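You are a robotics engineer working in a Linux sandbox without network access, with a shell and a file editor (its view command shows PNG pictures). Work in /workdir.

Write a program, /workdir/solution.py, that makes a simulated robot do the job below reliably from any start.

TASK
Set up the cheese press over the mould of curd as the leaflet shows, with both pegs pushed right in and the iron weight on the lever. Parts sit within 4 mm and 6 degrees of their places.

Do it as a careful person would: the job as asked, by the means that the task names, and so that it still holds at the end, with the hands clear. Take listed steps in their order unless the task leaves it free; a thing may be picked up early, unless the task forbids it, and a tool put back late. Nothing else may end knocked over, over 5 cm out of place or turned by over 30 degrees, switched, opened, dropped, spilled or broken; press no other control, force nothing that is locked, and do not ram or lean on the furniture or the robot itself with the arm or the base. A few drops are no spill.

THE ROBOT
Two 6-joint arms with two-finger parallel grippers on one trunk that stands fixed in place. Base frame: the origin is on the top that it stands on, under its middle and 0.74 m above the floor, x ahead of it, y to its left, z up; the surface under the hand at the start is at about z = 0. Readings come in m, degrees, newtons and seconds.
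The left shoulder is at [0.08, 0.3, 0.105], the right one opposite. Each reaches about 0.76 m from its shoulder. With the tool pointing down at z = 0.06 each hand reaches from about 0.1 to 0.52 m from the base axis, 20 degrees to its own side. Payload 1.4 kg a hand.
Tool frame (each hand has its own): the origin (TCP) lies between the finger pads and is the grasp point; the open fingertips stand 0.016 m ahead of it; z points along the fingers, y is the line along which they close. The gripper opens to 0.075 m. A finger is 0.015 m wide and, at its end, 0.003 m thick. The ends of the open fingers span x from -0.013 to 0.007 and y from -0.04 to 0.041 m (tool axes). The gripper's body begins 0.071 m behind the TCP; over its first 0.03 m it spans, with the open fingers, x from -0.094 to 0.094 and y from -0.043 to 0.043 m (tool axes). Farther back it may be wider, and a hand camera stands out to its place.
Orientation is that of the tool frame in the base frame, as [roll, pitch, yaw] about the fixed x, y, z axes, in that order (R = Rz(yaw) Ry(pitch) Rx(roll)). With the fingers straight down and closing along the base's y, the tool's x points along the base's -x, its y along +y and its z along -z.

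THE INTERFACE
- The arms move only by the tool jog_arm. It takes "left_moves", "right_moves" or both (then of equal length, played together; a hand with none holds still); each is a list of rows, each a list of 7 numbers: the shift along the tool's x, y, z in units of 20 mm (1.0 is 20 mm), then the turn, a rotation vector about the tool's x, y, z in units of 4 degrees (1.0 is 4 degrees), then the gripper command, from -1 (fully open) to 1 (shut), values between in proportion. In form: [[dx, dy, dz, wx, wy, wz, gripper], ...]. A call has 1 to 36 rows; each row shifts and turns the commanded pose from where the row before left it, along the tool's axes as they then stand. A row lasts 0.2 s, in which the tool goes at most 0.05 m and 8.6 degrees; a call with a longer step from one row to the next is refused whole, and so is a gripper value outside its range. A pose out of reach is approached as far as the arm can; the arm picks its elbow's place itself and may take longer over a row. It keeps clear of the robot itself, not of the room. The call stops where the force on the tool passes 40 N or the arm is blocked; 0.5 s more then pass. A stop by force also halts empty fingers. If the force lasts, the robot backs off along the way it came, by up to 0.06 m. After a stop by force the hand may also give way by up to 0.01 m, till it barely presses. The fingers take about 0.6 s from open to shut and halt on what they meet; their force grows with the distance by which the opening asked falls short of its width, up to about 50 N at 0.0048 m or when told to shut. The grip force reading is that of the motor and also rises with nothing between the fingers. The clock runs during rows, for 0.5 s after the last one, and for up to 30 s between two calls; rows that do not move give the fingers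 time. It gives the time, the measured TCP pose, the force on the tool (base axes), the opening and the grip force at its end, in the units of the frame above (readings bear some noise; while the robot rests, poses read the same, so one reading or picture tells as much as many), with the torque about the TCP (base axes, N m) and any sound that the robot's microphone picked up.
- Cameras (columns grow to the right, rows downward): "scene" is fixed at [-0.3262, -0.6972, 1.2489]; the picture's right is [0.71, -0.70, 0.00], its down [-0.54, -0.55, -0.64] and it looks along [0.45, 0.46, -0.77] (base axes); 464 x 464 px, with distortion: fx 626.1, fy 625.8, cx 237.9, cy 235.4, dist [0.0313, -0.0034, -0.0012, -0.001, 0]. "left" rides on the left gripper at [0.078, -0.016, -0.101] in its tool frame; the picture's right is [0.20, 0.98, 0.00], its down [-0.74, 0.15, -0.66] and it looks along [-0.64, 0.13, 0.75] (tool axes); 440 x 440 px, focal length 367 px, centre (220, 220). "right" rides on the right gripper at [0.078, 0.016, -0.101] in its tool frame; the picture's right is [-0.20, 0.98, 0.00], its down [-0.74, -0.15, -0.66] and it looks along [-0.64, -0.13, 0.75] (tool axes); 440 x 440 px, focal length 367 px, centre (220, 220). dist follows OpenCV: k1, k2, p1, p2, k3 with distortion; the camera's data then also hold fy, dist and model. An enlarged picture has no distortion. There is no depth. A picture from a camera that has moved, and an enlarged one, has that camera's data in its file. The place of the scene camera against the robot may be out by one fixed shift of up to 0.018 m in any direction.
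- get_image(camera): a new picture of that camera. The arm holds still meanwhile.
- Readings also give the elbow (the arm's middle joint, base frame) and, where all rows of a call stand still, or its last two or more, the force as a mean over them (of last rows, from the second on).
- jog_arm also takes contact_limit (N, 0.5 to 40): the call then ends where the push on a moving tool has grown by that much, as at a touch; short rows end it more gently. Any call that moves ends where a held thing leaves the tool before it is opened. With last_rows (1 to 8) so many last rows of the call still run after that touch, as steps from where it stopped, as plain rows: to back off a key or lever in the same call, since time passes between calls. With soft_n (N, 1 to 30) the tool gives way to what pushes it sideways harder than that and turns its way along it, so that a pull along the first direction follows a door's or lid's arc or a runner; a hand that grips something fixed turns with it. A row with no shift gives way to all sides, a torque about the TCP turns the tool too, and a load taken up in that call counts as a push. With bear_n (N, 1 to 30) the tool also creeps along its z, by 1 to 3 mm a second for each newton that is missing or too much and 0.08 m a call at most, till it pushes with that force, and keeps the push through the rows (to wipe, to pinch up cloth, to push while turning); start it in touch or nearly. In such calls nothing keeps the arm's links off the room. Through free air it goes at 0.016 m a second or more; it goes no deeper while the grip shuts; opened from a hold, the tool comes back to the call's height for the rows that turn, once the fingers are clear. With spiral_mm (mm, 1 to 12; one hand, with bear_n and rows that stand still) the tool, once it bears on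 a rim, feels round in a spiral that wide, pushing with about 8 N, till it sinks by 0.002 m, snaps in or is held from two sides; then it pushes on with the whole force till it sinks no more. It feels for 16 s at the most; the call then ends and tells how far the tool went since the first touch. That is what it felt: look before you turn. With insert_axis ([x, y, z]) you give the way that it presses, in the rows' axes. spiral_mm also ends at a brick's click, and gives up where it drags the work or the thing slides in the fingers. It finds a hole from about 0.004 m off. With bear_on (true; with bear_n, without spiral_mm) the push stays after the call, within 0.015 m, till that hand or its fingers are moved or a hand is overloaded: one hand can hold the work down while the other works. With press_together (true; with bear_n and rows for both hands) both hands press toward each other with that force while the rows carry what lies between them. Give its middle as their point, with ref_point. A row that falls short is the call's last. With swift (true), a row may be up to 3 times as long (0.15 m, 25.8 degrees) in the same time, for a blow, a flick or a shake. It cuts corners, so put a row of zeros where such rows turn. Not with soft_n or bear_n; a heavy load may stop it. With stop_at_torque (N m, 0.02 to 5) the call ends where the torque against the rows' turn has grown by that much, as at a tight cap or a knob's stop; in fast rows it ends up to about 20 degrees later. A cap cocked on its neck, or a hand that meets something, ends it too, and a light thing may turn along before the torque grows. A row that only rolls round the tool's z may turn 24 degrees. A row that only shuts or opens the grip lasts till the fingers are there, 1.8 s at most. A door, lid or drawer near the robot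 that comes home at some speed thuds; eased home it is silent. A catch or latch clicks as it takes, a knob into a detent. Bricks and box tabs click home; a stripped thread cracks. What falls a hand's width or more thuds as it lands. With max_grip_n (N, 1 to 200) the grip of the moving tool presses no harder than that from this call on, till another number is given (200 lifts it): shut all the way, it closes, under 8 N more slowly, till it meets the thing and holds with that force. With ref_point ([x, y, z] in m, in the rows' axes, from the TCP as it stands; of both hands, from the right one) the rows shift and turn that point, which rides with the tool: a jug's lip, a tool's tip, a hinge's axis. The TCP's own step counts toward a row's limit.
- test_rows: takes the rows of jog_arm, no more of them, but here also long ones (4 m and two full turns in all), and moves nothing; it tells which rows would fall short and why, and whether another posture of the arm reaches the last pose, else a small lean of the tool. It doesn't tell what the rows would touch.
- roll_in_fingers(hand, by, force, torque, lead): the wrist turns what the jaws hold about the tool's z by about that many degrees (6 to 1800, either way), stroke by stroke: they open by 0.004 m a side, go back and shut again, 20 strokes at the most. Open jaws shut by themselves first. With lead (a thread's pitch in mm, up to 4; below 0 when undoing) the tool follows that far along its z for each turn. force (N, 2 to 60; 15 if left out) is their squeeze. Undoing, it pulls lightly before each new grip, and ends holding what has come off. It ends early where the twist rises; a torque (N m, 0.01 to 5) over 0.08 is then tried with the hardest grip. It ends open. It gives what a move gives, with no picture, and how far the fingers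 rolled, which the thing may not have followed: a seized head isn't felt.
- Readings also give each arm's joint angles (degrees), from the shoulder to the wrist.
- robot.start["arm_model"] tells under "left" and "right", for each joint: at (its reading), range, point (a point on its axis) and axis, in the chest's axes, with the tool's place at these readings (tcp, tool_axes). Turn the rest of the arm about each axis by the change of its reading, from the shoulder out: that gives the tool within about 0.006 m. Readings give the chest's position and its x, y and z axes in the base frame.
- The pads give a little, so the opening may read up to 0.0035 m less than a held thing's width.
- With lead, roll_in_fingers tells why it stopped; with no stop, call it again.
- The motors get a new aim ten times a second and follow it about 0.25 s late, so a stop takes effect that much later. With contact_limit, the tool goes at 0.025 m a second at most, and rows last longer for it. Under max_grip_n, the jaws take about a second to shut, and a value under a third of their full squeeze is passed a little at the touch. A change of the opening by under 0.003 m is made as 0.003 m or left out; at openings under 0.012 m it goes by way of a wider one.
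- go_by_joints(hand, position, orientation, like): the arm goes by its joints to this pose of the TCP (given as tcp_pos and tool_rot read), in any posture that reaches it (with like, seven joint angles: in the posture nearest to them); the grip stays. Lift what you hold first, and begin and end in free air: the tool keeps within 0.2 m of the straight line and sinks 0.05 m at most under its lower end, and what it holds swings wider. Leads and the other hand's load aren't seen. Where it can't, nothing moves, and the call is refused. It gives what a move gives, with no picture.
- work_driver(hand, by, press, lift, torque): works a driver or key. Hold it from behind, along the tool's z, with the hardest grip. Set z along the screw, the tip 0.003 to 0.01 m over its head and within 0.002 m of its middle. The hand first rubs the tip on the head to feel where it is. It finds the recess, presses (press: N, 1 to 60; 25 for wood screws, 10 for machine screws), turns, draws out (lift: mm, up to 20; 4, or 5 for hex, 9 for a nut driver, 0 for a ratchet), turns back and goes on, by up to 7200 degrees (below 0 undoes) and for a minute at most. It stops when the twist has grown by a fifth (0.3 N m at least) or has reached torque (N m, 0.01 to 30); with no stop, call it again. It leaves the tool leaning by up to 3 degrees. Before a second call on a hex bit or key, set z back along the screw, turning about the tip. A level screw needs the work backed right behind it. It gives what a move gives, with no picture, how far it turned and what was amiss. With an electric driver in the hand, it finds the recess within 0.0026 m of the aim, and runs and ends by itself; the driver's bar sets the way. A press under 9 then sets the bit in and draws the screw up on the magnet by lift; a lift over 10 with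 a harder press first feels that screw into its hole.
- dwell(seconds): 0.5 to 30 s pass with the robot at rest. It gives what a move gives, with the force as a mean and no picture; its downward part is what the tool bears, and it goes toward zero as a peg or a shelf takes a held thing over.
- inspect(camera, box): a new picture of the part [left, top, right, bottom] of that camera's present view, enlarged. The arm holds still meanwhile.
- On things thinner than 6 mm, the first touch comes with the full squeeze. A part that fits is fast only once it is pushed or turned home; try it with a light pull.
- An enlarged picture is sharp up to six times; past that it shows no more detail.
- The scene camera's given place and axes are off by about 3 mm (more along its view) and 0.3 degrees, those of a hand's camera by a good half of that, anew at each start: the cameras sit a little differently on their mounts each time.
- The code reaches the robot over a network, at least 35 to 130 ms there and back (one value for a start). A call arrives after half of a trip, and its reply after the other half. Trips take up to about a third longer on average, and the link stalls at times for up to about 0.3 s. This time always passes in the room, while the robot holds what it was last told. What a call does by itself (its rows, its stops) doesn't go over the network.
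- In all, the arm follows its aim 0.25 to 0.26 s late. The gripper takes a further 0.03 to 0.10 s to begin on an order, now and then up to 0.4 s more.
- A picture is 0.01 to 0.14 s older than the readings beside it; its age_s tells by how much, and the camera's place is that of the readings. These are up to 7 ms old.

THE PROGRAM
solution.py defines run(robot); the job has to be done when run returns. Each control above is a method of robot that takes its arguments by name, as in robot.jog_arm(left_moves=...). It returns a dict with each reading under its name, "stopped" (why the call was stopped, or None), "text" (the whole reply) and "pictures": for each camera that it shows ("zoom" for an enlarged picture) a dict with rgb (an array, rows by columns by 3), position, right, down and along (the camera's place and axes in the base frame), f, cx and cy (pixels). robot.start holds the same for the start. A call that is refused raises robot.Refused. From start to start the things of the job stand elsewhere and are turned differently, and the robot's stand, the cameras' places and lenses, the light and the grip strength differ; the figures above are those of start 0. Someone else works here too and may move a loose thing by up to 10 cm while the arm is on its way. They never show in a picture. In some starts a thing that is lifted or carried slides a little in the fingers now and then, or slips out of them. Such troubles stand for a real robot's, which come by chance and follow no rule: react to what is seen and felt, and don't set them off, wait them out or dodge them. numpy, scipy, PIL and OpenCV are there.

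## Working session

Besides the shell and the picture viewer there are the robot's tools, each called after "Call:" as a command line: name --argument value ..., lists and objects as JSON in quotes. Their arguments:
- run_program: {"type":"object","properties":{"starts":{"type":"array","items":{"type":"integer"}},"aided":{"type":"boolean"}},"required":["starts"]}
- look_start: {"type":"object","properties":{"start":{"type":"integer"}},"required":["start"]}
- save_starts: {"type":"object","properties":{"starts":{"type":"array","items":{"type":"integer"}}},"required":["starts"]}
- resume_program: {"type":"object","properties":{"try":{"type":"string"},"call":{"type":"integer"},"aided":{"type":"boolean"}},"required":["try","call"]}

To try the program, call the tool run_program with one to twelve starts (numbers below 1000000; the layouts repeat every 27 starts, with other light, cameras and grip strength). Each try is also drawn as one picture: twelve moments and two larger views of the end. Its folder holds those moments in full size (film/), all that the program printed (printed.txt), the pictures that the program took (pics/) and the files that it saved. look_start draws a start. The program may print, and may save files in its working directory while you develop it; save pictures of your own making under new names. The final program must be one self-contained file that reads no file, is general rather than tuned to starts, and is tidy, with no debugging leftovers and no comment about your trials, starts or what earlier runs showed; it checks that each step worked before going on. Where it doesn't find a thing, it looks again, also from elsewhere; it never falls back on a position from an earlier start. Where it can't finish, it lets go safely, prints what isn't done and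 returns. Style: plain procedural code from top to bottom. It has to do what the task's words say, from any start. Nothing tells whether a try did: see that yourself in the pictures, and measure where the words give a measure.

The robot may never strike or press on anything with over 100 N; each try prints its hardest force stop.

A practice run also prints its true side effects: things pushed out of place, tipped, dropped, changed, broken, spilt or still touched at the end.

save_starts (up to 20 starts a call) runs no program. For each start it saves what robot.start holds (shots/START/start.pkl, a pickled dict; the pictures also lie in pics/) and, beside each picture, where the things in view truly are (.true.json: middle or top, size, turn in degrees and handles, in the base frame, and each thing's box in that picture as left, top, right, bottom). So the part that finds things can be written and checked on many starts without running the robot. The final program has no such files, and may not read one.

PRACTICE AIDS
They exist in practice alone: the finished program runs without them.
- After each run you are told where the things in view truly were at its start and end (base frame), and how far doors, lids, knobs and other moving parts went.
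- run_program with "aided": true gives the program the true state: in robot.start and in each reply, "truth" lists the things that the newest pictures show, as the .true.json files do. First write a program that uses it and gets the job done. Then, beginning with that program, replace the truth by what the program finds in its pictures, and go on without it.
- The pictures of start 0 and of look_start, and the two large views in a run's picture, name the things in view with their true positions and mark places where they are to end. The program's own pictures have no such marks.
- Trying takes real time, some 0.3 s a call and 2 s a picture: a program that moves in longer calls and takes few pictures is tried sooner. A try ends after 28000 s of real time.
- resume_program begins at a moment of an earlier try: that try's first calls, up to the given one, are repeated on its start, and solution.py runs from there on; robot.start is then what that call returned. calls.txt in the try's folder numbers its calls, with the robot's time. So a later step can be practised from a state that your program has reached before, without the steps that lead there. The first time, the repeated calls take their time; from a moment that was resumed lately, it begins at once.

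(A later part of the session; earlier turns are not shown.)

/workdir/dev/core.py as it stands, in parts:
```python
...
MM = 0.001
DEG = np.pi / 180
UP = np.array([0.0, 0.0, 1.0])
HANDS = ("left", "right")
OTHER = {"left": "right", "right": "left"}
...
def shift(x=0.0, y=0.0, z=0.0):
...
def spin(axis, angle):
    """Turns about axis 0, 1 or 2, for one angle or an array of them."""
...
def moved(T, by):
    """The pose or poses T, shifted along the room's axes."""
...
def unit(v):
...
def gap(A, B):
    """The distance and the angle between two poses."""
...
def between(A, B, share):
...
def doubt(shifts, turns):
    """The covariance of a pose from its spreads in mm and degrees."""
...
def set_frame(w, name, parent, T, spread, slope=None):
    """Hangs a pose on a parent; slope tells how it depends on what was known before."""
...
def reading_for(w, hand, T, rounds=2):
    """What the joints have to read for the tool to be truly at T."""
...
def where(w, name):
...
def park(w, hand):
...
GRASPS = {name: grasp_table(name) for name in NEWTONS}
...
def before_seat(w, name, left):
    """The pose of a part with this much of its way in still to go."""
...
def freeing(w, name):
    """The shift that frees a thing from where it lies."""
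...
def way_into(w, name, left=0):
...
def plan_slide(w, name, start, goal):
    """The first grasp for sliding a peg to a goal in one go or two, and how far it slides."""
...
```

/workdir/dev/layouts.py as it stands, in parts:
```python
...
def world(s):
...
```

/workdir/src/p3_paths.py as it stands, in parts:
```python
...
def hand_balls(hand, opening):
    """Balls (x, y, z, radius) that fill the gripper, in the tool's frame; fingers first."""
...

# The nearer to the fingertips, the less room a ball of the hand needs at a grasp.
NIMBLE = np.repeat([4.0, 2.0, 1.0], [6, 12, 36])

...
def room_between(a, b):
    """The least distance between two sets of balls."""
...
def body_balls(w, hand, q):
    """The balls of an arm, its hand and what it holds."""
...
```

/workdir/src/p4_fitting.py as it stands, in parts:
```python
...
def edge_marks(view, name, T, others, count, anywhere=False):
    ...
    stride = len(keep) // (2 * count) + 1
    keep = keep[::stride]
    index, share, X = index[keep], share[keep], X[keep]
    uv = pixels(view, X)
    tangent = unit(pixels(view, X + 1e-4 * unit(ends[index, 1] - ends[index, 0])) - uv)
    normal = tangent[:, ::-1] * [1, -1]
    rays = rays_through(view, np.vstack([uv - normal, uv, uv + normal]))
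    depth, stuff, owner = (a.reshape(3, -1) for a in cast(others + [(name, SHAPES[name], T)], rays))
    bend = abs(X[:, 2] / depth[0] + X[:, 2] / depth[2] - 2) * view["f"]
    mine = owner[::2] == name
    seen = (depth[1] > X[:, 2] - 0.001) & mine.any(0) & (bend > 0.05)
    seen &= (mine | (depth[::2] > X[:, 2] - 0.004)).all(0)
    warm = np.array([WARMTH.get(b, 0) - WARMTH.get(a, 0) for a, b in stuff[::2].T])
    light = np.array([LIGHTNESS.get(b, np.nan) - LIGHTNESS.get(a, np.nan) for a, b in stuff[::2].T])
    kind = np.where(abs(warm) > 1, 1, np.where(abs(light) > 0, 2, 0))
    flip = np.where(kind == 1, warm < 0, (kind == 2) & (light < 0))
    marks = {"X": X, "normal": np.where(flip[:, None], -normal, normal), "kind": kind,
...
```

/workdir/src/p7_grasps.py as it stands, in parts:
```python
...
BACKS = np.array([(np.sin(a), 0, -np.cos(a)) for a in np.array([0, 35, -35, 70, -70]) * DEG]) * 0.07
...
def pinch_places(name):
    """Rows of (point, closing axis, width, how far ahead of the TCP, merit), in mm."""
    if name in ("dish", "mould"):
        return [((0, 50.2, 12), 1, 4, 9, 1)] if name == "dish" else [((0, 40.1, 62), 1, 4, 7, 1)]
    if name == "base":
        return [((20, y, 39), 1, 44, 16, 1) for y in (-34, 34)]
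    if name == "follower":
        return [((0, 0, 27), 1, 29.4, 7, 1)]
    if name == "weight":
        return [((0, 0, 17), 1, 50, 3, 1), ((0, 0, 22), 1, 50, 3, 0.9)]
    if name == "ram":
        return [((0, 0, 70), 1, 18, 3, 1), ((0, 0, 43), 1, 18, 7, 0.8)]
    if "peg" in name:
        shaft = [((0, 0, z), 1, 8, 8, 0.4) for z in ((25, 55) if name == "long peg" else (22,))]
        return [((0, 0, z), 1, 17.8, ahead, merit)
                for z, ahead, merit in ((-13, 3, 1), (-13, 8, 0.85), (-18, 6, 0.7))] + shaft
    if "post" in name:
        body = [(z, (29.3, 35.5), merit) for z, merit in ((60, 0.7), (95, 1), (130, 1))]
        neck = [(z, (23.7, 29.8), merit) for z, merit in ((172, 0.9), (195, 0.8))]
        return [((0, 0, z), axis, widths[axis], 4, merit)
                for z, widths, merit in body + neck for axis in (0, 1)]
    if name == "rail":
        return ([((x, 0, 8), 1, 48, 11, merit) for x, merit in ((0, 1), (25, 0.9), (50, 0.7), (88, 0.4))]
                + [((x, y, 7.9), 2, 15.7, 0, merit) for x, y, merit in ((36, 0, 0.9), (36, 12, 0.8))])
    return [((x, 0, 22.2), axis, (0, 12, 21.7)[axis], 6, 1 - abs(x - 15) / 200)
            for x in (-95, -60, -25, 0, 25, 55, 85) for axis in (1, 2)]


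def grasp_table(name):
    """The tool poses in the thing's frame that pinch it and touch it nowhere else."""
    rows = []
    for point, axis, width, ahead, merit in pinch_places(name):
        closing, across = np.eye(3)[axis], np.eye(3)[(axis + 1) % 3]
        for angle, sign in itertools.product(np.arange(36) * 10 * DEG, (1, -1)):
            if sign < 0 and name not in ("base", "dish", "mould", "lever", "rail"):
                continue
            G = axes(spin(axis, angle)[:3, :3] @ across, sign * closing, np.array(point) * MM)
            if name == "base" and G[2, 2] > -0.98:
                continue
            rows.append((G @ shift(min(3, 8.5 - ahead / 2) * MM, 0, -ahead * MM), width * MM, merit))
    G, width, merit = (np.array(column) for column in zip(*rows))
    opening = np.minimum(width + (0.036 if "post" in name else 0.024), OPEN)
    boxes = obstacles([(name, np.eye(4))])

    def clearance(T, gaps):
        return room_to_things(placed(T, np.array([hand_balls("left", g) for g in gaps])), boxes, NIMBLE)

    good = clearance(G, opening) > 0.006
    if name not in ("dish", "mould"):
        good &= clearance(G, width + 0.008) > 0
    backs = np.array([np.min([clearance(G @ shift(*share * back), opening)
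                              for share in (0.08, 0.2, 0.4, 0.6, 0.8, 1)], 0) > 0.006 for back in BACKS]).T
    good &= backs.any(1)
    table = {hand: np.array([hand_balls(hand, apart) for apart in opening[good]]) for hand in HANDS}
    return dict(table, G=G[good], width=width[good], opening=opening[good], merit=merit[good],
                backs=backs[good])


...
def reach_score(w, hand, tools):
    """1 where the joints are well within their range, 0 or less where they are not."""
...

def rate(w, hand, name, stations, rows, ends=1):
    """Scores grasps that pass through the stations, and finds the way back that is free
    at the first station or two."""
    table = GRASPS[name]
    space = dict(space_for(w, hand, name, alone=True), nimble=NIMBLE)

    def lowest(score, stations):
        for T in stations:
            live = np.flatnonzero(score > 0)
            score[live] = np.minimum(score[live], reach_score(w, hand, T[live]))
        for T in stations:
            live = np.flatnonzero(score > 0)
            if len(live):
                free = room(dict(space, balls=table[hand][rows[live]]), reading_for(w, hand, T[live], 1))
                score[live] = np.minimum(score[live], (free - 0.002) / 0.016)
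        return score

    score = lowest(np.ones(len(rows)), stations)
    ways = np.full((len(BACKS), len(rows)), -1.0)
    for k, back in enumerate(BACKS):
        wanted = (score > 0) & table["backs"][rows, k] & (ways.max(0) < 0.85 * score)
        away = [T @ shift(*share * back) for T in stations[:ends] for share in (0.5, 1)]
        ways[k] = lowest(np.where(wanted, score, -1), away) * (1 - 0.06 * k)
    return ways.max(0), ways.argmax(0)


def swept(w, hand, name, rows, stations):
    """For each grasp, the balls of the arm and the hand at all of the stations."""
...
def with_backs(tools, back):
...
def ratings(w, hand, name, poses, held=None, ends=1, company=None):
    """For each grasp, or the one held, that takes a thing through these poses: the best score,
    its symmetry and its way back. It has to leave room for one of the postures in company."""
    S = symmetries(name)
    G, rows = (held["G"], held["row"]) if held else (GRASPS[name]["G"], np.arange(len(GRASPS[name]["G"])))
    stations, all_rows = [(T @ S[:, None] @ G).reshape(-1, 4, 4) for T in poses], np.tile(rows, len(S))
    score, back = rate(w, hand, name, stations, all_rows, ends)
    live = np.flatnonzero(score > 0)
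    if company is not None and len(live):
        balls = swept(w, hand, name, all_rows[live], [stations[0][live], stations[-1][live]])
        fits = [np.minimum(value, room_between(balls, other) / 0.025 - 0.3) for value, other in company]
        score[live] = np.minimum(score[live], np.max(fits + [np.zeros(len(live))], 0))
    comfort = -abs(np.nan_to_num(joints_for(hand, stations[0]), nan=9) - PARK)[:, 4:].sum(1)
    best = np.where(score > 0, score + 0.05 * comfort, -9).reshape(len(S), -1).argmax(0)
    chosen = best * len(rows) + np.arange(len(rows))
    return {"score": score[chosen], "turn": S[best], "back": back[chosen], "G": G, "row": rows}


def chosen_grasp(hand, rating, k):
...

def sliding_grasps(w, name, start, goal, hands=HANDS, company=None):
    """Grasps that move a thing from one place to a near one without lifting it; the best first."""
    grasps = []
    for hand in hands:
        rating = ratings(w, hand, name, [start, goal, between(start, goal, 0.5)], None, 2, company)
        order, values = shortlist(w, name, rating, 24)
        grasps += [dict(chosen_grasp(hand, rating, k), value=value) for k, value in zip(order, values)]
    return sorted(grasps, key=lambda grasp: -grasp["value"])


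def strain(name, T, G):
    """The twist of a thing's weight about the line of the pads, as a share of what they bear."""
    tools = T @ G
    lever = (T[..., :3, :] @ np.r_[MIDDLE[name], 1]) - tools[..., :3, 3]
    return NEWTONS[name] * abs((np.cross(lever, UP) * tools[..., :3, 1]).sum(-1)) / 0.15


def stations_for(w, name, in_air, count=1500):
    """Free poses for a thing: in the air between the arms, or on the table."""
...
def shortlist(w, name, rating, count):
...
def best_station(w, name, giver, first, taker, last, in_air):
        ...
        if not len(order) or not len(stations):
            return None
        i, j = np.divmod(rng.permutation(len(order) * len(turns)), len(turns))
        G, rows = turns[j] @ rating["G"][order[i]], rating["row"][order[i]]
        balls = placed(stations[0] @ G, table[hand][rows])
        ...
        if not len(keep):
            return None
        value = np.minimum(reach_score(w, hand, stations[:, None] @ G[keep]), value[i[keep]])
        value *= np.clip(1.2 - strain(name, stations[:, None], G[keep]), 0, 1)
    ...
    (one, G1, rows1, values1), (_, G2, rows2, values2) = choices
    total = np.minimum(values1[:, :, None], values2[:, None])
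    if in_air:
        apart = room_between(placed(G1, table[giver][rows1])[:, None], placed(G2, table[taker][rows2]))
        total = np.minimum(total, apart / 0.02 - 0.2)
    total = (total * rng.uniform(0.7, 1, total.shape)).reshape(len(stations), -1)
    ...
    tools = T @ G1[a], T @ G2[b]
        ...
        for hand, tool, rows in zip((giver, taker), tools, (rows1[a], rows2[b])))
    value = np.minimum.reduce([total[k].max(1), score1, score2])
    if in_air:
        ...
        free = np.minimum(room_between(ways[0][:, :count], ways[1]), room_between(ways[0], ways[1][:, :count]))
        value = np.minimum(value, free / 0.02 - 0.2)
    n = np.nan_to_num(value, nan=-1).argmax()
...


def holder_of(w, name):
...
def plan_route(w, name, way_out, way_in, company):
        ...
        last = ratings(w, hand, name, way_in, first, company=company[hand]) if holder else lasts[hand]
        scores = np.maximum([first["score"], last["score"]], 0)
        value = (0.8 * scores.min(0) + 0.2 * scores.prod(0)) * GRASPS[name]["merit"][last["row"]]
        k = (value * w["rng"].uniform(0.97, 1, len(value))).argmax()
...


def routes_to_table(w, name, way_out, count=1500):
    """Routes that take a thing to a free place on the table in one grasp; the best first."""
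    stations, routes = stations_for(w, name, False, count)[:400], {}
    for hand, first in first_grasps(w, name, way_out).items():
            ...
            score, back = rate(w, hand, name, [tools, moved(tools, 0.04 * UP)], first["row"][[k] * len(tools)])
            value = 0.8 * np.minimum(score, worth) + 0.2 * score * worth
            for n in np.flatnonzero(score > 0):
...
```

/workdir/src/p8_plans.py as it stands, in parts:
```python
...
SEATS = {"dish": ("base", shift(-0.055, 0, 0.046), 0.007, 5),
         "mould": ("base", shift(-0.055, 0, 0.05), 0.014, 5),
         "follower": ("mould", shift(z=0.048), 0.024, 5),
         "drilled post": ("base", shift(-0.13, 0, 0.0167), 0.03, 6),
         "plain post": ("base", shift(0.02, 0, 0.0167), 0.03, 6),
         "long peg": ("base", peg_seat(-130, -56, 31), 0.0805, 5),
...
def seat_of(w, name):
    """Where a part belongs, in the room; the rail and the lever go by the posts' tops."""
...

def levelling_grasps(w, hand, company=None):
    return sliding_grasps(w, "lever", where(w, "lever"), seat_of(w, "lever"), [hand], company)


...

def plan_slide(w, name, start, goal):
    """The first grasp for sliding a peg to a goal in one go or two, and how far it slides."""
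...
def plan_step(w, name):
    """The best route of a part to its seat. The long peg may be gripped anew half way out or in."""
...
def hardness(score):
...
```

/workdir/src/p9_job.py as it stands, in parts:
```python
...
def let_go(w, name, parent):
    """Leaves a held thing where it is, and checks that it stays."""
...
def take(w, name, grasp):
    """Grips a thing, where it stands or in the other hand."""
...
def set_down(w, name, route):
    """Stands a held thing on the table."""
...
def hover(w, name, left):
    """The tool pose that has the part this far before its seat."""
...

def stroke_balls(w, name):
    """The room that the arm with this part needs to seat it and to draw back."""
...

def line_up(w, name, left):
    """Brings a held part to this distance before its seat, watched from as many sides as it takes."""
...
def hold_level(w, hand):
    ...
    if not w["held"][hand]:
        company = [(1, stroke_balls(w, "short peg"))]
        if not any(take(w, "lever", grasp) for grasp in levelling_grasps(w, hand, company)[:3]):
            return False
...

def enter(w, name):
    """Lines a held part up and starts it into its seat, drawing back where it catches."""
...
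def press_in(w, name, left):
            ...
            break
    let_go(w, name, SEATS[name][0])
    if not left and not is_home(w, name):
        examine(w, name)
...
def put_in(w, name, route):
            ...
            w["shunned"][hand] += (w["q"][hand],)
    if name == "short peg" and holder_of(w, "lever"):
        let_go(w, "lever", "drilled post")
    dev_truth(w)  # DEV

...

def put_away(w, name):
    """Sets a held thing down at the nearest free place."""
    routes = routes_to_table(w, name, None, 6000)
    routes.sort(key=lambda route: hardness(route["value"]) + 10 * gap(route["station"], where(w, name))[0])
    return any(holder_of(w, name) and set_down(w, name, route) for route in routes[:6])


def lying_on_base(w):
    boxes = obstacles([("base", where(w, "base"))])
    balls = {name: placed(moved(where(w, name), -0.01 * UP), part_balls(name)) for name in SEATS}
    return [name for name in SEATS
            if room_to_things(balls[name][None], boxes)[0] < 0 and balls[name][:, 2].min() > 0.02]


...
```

View /workdir/v/a.png

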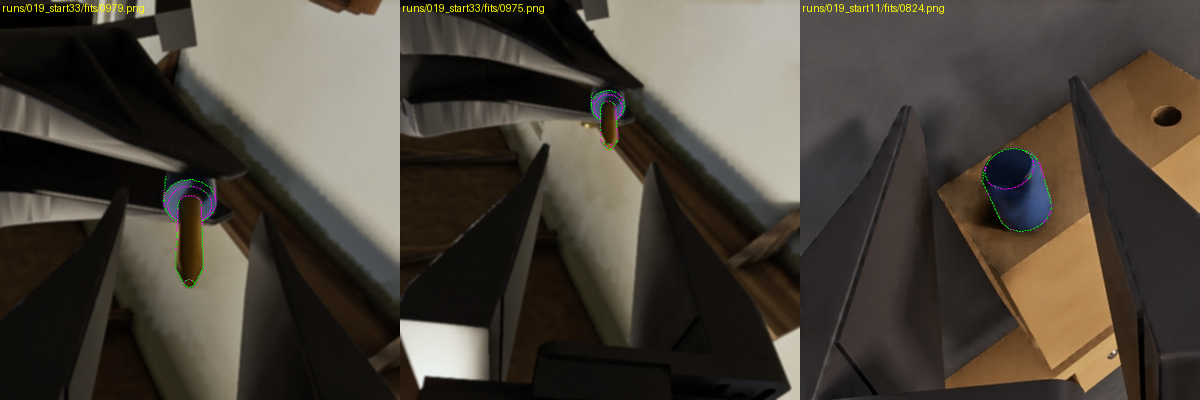

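```bash
cd /workdir; cat > tools/edit.py <<'E'
def sub(f,a,b,n=1):
    f='/workdir/src/'+f if not f.startswith('/') else f
    s=open(f).read(); assert a in s,(f,a); open(f,'w').write(s.replace(a,b) if n==0 else s.replace(a,b,n))
def cut(f,a,b,new):
    """replace from the start of a up to (not including) b"""
    f='/workdir/src/'+f if not f.startswith('/') else f
    s=open(f).read(); i=s.index(a); j=s.index(b,i+1) if b else len(s); open(f,'w').write(s[:i]+new+s[j:])
E
python3 - <<'E'
import sys;sys.path.insert(0,'tools')
from edit import *
f='p3_paths.py'
sub(f,'''# The nearer to the fingertips, the less room a ball of the hand needs at a grasp.
NIMBLE = np.repeat([4.0, 2.0, 1.0], [6, 12, 36])''','''def closing_balls(hand, opening, width):
    """The open gripper, and the ends of its fingers when they have closed."""
    return np.vstack([hand_balls(hand, opening), hand_balls(hand, width)[:18]])


# The nearer to the fingertips, the less room a ball of the hand needs at a grasp.
NIMBLE = np.repeat([4.0, 2.0, 1.0, 4.0, 2.0], [6, 12, 36, 6, 12])''')
f='p7_grasps.py'
sub(f,'np.array([hand_balls("left", g) for g in gaps])','np.array([closing_balls("left", g, g) for g in gaps])')
sub(f,'np.array([hand_balls(hand, apart) for apart in opening[good]]) for hand in HANDS}','np.array([closing_balls(hand, *gaps) for gaps in zip(opening[good], width[good])])\n             for hand in HANDS}')
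sub(f,'((-13, 3, 1), (-13, 8, 0.85), (-18, 6, 0.7))','((-13, 5, 1), (-13, 10.5, 0.95), (-18, 8, 0.7))')
sub(f,'apart / 0.02 - 0.2','apart / 0.02 - 0.3');sub(f,'free / 0.02 - 0.2','free / 0.02 - 0.3')
sub(f,'''def rate(''','''def all_told(*scores):
    """One score for several that all have to be good."""
    scores = np.array(np.broadcast_arrays(*scores))
    worth = 1 / (1 + (1 / np.clip(scores, 1e-6, 1) - 1).sum(0))
    return np.where(scores.min(0) > 0, worth, 0)


def rate(''')
sub(f,'''        fits = [np.minimum(value, room_between(balls, other) / 0.025 - 0.3) for value, other in company]''','''        fits = [np.minimum(other["value"], room_between(balls, other["balls"]) / 0.025 - 0.4)
                for other in company]''')
cut(f,'def sliding_grasps','def strain','''def sliding_grasps(w, name, start, goal, hands=HANDS, count=24):
    """Grasps that move a thing from one place to a near one without lifting it; the best first."""
    grasps = []
    for hand in hands:
        rating = ratings(w, hand, name, [start, goal, between(start, goal, 0.5)], None, 2)
        order, values = shortlist(w, name, rating, count)
        grasps += [dict(chosen_grasp(hand, rating, k), value=value) for k, value in zip(order, values)]
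    return sorted(grasps, key=lambda grasp: -grasp["value"])


''')
sub(f,'value = np.minimum(reach_score(w, hand, stations[:, None] @ G[keep]), value[i[keep]])','value = all_told(reach_score(w, hand, stations[:, None] @ G[keep]), value[i[keep]])')
sub(f,'total = np.minimum(values1[:, :, None], values2[:, None])','total = np.minimum(values1[:, :, None], values2[:, None]) * (1 + values1[:, :, None] * values2[:, None]) / 2')
sub(f,'value = np.minimum.reduce([total[k].max(1), score1, score2])','value = np.minimum(all_told(values1[k, a], values2[k, b]), all_told(score1, score2))')
sub(f,'''        value = np.minimum(value, free / 0.02 - 0.3)''','''        value = all_told(value, free / 0.02 - 0.3)''')
sub(f,'''        scores = np.maximum([first["score"], last["score"]], 0)
        value = (0.8 * scores.min(0) + 0.2 * scores.prod(0)) *''','''        value = all_told(first["score"], last["score"]) *''')
sub(f,'value = 0.8 * np.minimum(score, worth) + 0.2 * score * worth','value = all_told(score, worth)')
sub(f,'''def routes_to_table(w, name, way_out, count=1500):''','''def routes_to_table(w, name, way_out, count=1500, height=0.0):''')
sub(f,'stations_for(w, name, False, count)[:400], {}','moved(stations_for(w, name, False, count)[:400], height * UP), {}')
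f='p8_plans.py'
cut(f,'def levelling_grasps','def plan_slide','''def levelling_grasps(w, hand, count):
    """Grasps that hold the lever level, each with the room that it takes."""
    lever = where(w, "lever")
    grasps = sliding_grasps(w, "lever", lever, seat_of(w, "lever"), [hand], count)
    for grasp in grasps:
        tools = with_backs(lever @ grasp["G"][None], [grasp["back"]])
        grasp["balls"] = swept(w, hand, "lever", [grasp["row"]], tools)[0]
    return grasps


def company_for(w, hand, name):
    """For the short peg, the other hand has to hold the lever."""
    return levelling_grasps(w, OTHER[hand], 24) if name == "short peg" else None


''')
f='p9_job.py'
cut(f,'def stroke_balls','def line_up','''def stroke_balls(w, name, share=1):
    """The room that the arm with this part needs to seat it and to go a share of its way back."""
    hand = holder_of(w, name)
    back = shift(*share * BACKS[w["grasp"][hand]["back"]])
    way = reading_for(w, hand, np.array([where(w, hand), hover(w, name, 0), hover(w, name, 0) @ back]))
    return body_balls(w, hand, way[~np.isnan(way).any(1)]).reshape(-1, 4)


''')
sub(f,'''        company = [(1, stroke_balls(w, "short peg"))]
        if not any(take(w, "lever", grasp) for grasp in levelling_grasps(w, hand, company)[:3]):''','''        stroke, grasps = stroke_balls(w, "short peg", 0), levelling_grasps(w, hand, 200)
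        values = np.array([all_told(grasp["value"], room_between(grasp["balls"], stroke) / 0.025 - 0.2)
                           for grasp in grasps])
        if not any(values[k] > 0 and take(w, "lever", grasps[k]) for k in np.argsort(-values)[:3]):''')
sub(f,'''    let_go(w, name, SEATS[name][0])
    if not left''','''    if name == "short peg":
        leave_lever(w)
    let_go(w, name, SEATS[name][0])
    if not left''')
sub(f,'''    if name == "short peg" and holder_of(w, "lever"):
        let_go(w, "lever", "drilled post")
''','''    if name == "short peg":
        leave_lever(w)
''')
sub(f,'''def enter(''','''def leave_lever(w):
    hand = holder_of(w, "lever")
    if hand:
        let_go(w, "lever", "drilled post")
        park(w, hand)


def enter(''')
cut(f,'def put_away','def lying_on_base','''def put_away(w, name):
    """Sets a held thing down at the nearest free place, or lets it go from as low as it can."""
    for height in (0, 0.01, 0.03):
        routes = routes_to_table(w, name, None, 6000, height)
        routes.sort(key=lambda route: hardness(route["value"]) + 10 * gap(route["station"], where(w, name))[0])
        for route in routes[:4]:
            set_down(w, name, route)
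            if not holder_of(w, name):
                return True
    return False


''')
sub('p4_fitting.py','    bend = abs(X[:, 2] / depth[0] + X[:, 2] / depth[2] - 2) * view["f"]','    bend = abs((X[:, 2] / np.maximum(depth[::2], MM)).sum(0) - 2) * view["f"]')
E
python3 tools/build.py; export OMP_NUM_THREADS=1 OPENBLAS_NUM_THREADS=1; cat > /tmp/r3.py <<'E'
import sys;sys.path.insert(0,'/workdir/dev')
from layouts import *
for s,x,y,a in ((11,.257,-.036,155),(6,.329,-.155,-106),(3,.265,.116,12),(4,.284,.037,-78)):
    w=world(s);set_frame(w,'base','room',shift(x,y,0)@spin(2,a*DEG),doubt(1,.3));o=[];t=time.time()
    for n in SEATS:
        r=plan_step(w,n)
        if r is None: o.append(n[:5]+':NONE')
        else: o.append('%s:%s%s%s%s %.2f'%(n[:3],'(d)' if r['drawn'] else '',r['hand'][0].upper(),'' if r['station'] is None else ('~' if r['in air'] else '_')+r['next']['hand'][0].upper(),'+' if r['left'] else '',r['value']/(2 if r['station'] is None else 1)))
        set_frame(w,n,'room',seat_of(w,n),doubt(1,.3))
    print(s,' '.join(o),'%.0fs'%(time.time()-t),flush=True)
E
python3 /tmp/r3.py
```

```text
11 dis:L 1.00 mou:L 1.00 fol:L 0.94 dri:R 0.68 pla:R 1.00 lon:(d)R_L 0.40 rai:R~L 0.42 ram:R 1.00 lev:R~L 0.63 sho:R_L 0.25 wei:L 0.87 23s
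6 dis:L 1.00 mou:L 1.00 fol:L 0.84 dri:R 1.00 pla:R 1.00 lon:(d)R+ 0.45 rai:R~L 0.49 ram:R 0.94 lev:R~L 0.58 sho:R 0.37 wei:R 0.70 22s
3 dis:L 1.00 mou:L 1.00 fol:L 1.00 dri:R 1.00 pla:R 1.00 lon:R+ 0.66 rai:R~L 0.23 ram:R 1.00 lev:L~R 0.59 sho:R_R 0.29 wei:L 0.92 22s
4 dis:L 1.00 mou:L 1.00 fol:L 0.99 dri:R 0.90 pla:R 1.00 long :NONE rai:R~L 0.32 ram:R 1.00 lev:L~R 0.45 sho:R_L 0.37 wei:L_R 0.85 34s
```

```bash
cd /workdir; grep "long peg" runs/019_start31/log.txt | grep "ROUTE\|TAKE\|SET\|HAND\|PUT\|FINI" | cut -c14-90; cat > /tmp/r4.py <<'E'
import sys;sys.path.insert(0,'/workdir/dev')
from layouts import *
w=world(4);set_frame(w,'base','room',shift(.284,.037,0)@spin(2,-78*DEG),doubt(1,.3))
for n in list(SEATS)[:5]: set_frame(w,n,'room',seat_of(w,n),doubt(1,.3))
n='long peg';T=where(w,n);u=unit(freeing(w,n));L=np.linalg.norm(freeing(w,n))
for a,b in ((0,.025),(.025,.05),(0,.05),(.05,.07),(.07,L),(.05,L)):
    g=sliding_grasps(w,n,moved(T,a*u),moved(T,b*u))[:1];print(a,round(b,3),[(round(x['value'],2),x['hand'],(GRASPS[n]['G'][x['row']][:3,3]/MM).round()) for x in g])
for left in (0,.05): print(left,[round(ratings(w,h,n,way_into(w,n,left))['score'].max(),2) for h in HANDS])
print(plan_slide(w,n,before_seat(w,n,.05),seat_of(w,n))['value'],[ (lambda r:r and round(r['value'],2))(plan_step(w,n)) for _ in range(4)])
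E
python3 /tmp/r4.py
```

```text
ROUTE long peg 0.17 0.05 0
TAKE long peg left [ -4.   -2.3 -13.1] [-0.3 -0.8 -0.5] 0
ROUTE long peg 0.17 0.05 0
TAKE long peg left [ -4.   -2.3 -13.1] [-0.3 -0.8 -0.5] 0
ROUTE long peg 0.17 0.05 0
TAKE long peg left [ -4.   -2.3 -13.1] [-0.3 -0.8 -0.5] 0
ROUTE long peg 0.21 0.03 0.05
TAKE long peg left [-4.7 -2.7 -6.4] [-0.5 -0.7 -0.4] 2
ROUTE long peg 0.28 0 0.05
TAKE long peg right [  3.7  -6.4 -17.3] [ 0.2  0.5 -0.8] 0
ROUTE long peg 1.2 0 0.05
PUT IN long peg right [ 0.2  0.  -1. ] [ 74.4  45.6  57.8  69.8 101.8  65.2]
FINISH long peg 0.65 1
TAKE long peg right [ -0.   -2.8 -21.1] [ 0.8  0.2 -0.6] 2
0 0.025 []
0.025 0.05 [(np.float64(0.45), 'left', array([ 8.,  0., -5.]))]
0 0.05 []
0.05 0.07 [(np.float64(0.39), 'right', array([-10.,   0., -18.]))]
0.07 0.09 [(np.float64(0.47), 'right', array([ -9.,   0., -19.]))]
0.05 0.09 [(np.float64(0.39), 'right', array([-10.,   0., -18.]))]
0 [np.float64(0.71), np.float64(0.68)]
0.05 [np.float64(1.0), np.float64(1.0)]
0.836 [None, None, None, None]
```

```bash
cd /workdir; ls; wc -l src/*.py
```

```text
bak
dev
pics
runs
shots
solution.py
src
start0
survey.pkl
tools
v
   227 src/p1_geometry.py
    70 src/p2_shapes.py
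   204 src/p3_paths.py
   239 src/p4_fitting.py
   312 src/p5_belief.py
   201 src/p6_motion.py
   331 src/p7_grasps.py
   190 src/p8_plans.py
   421 src/p9_job.py
   120 src/pz_dev.py
  2315 total
```

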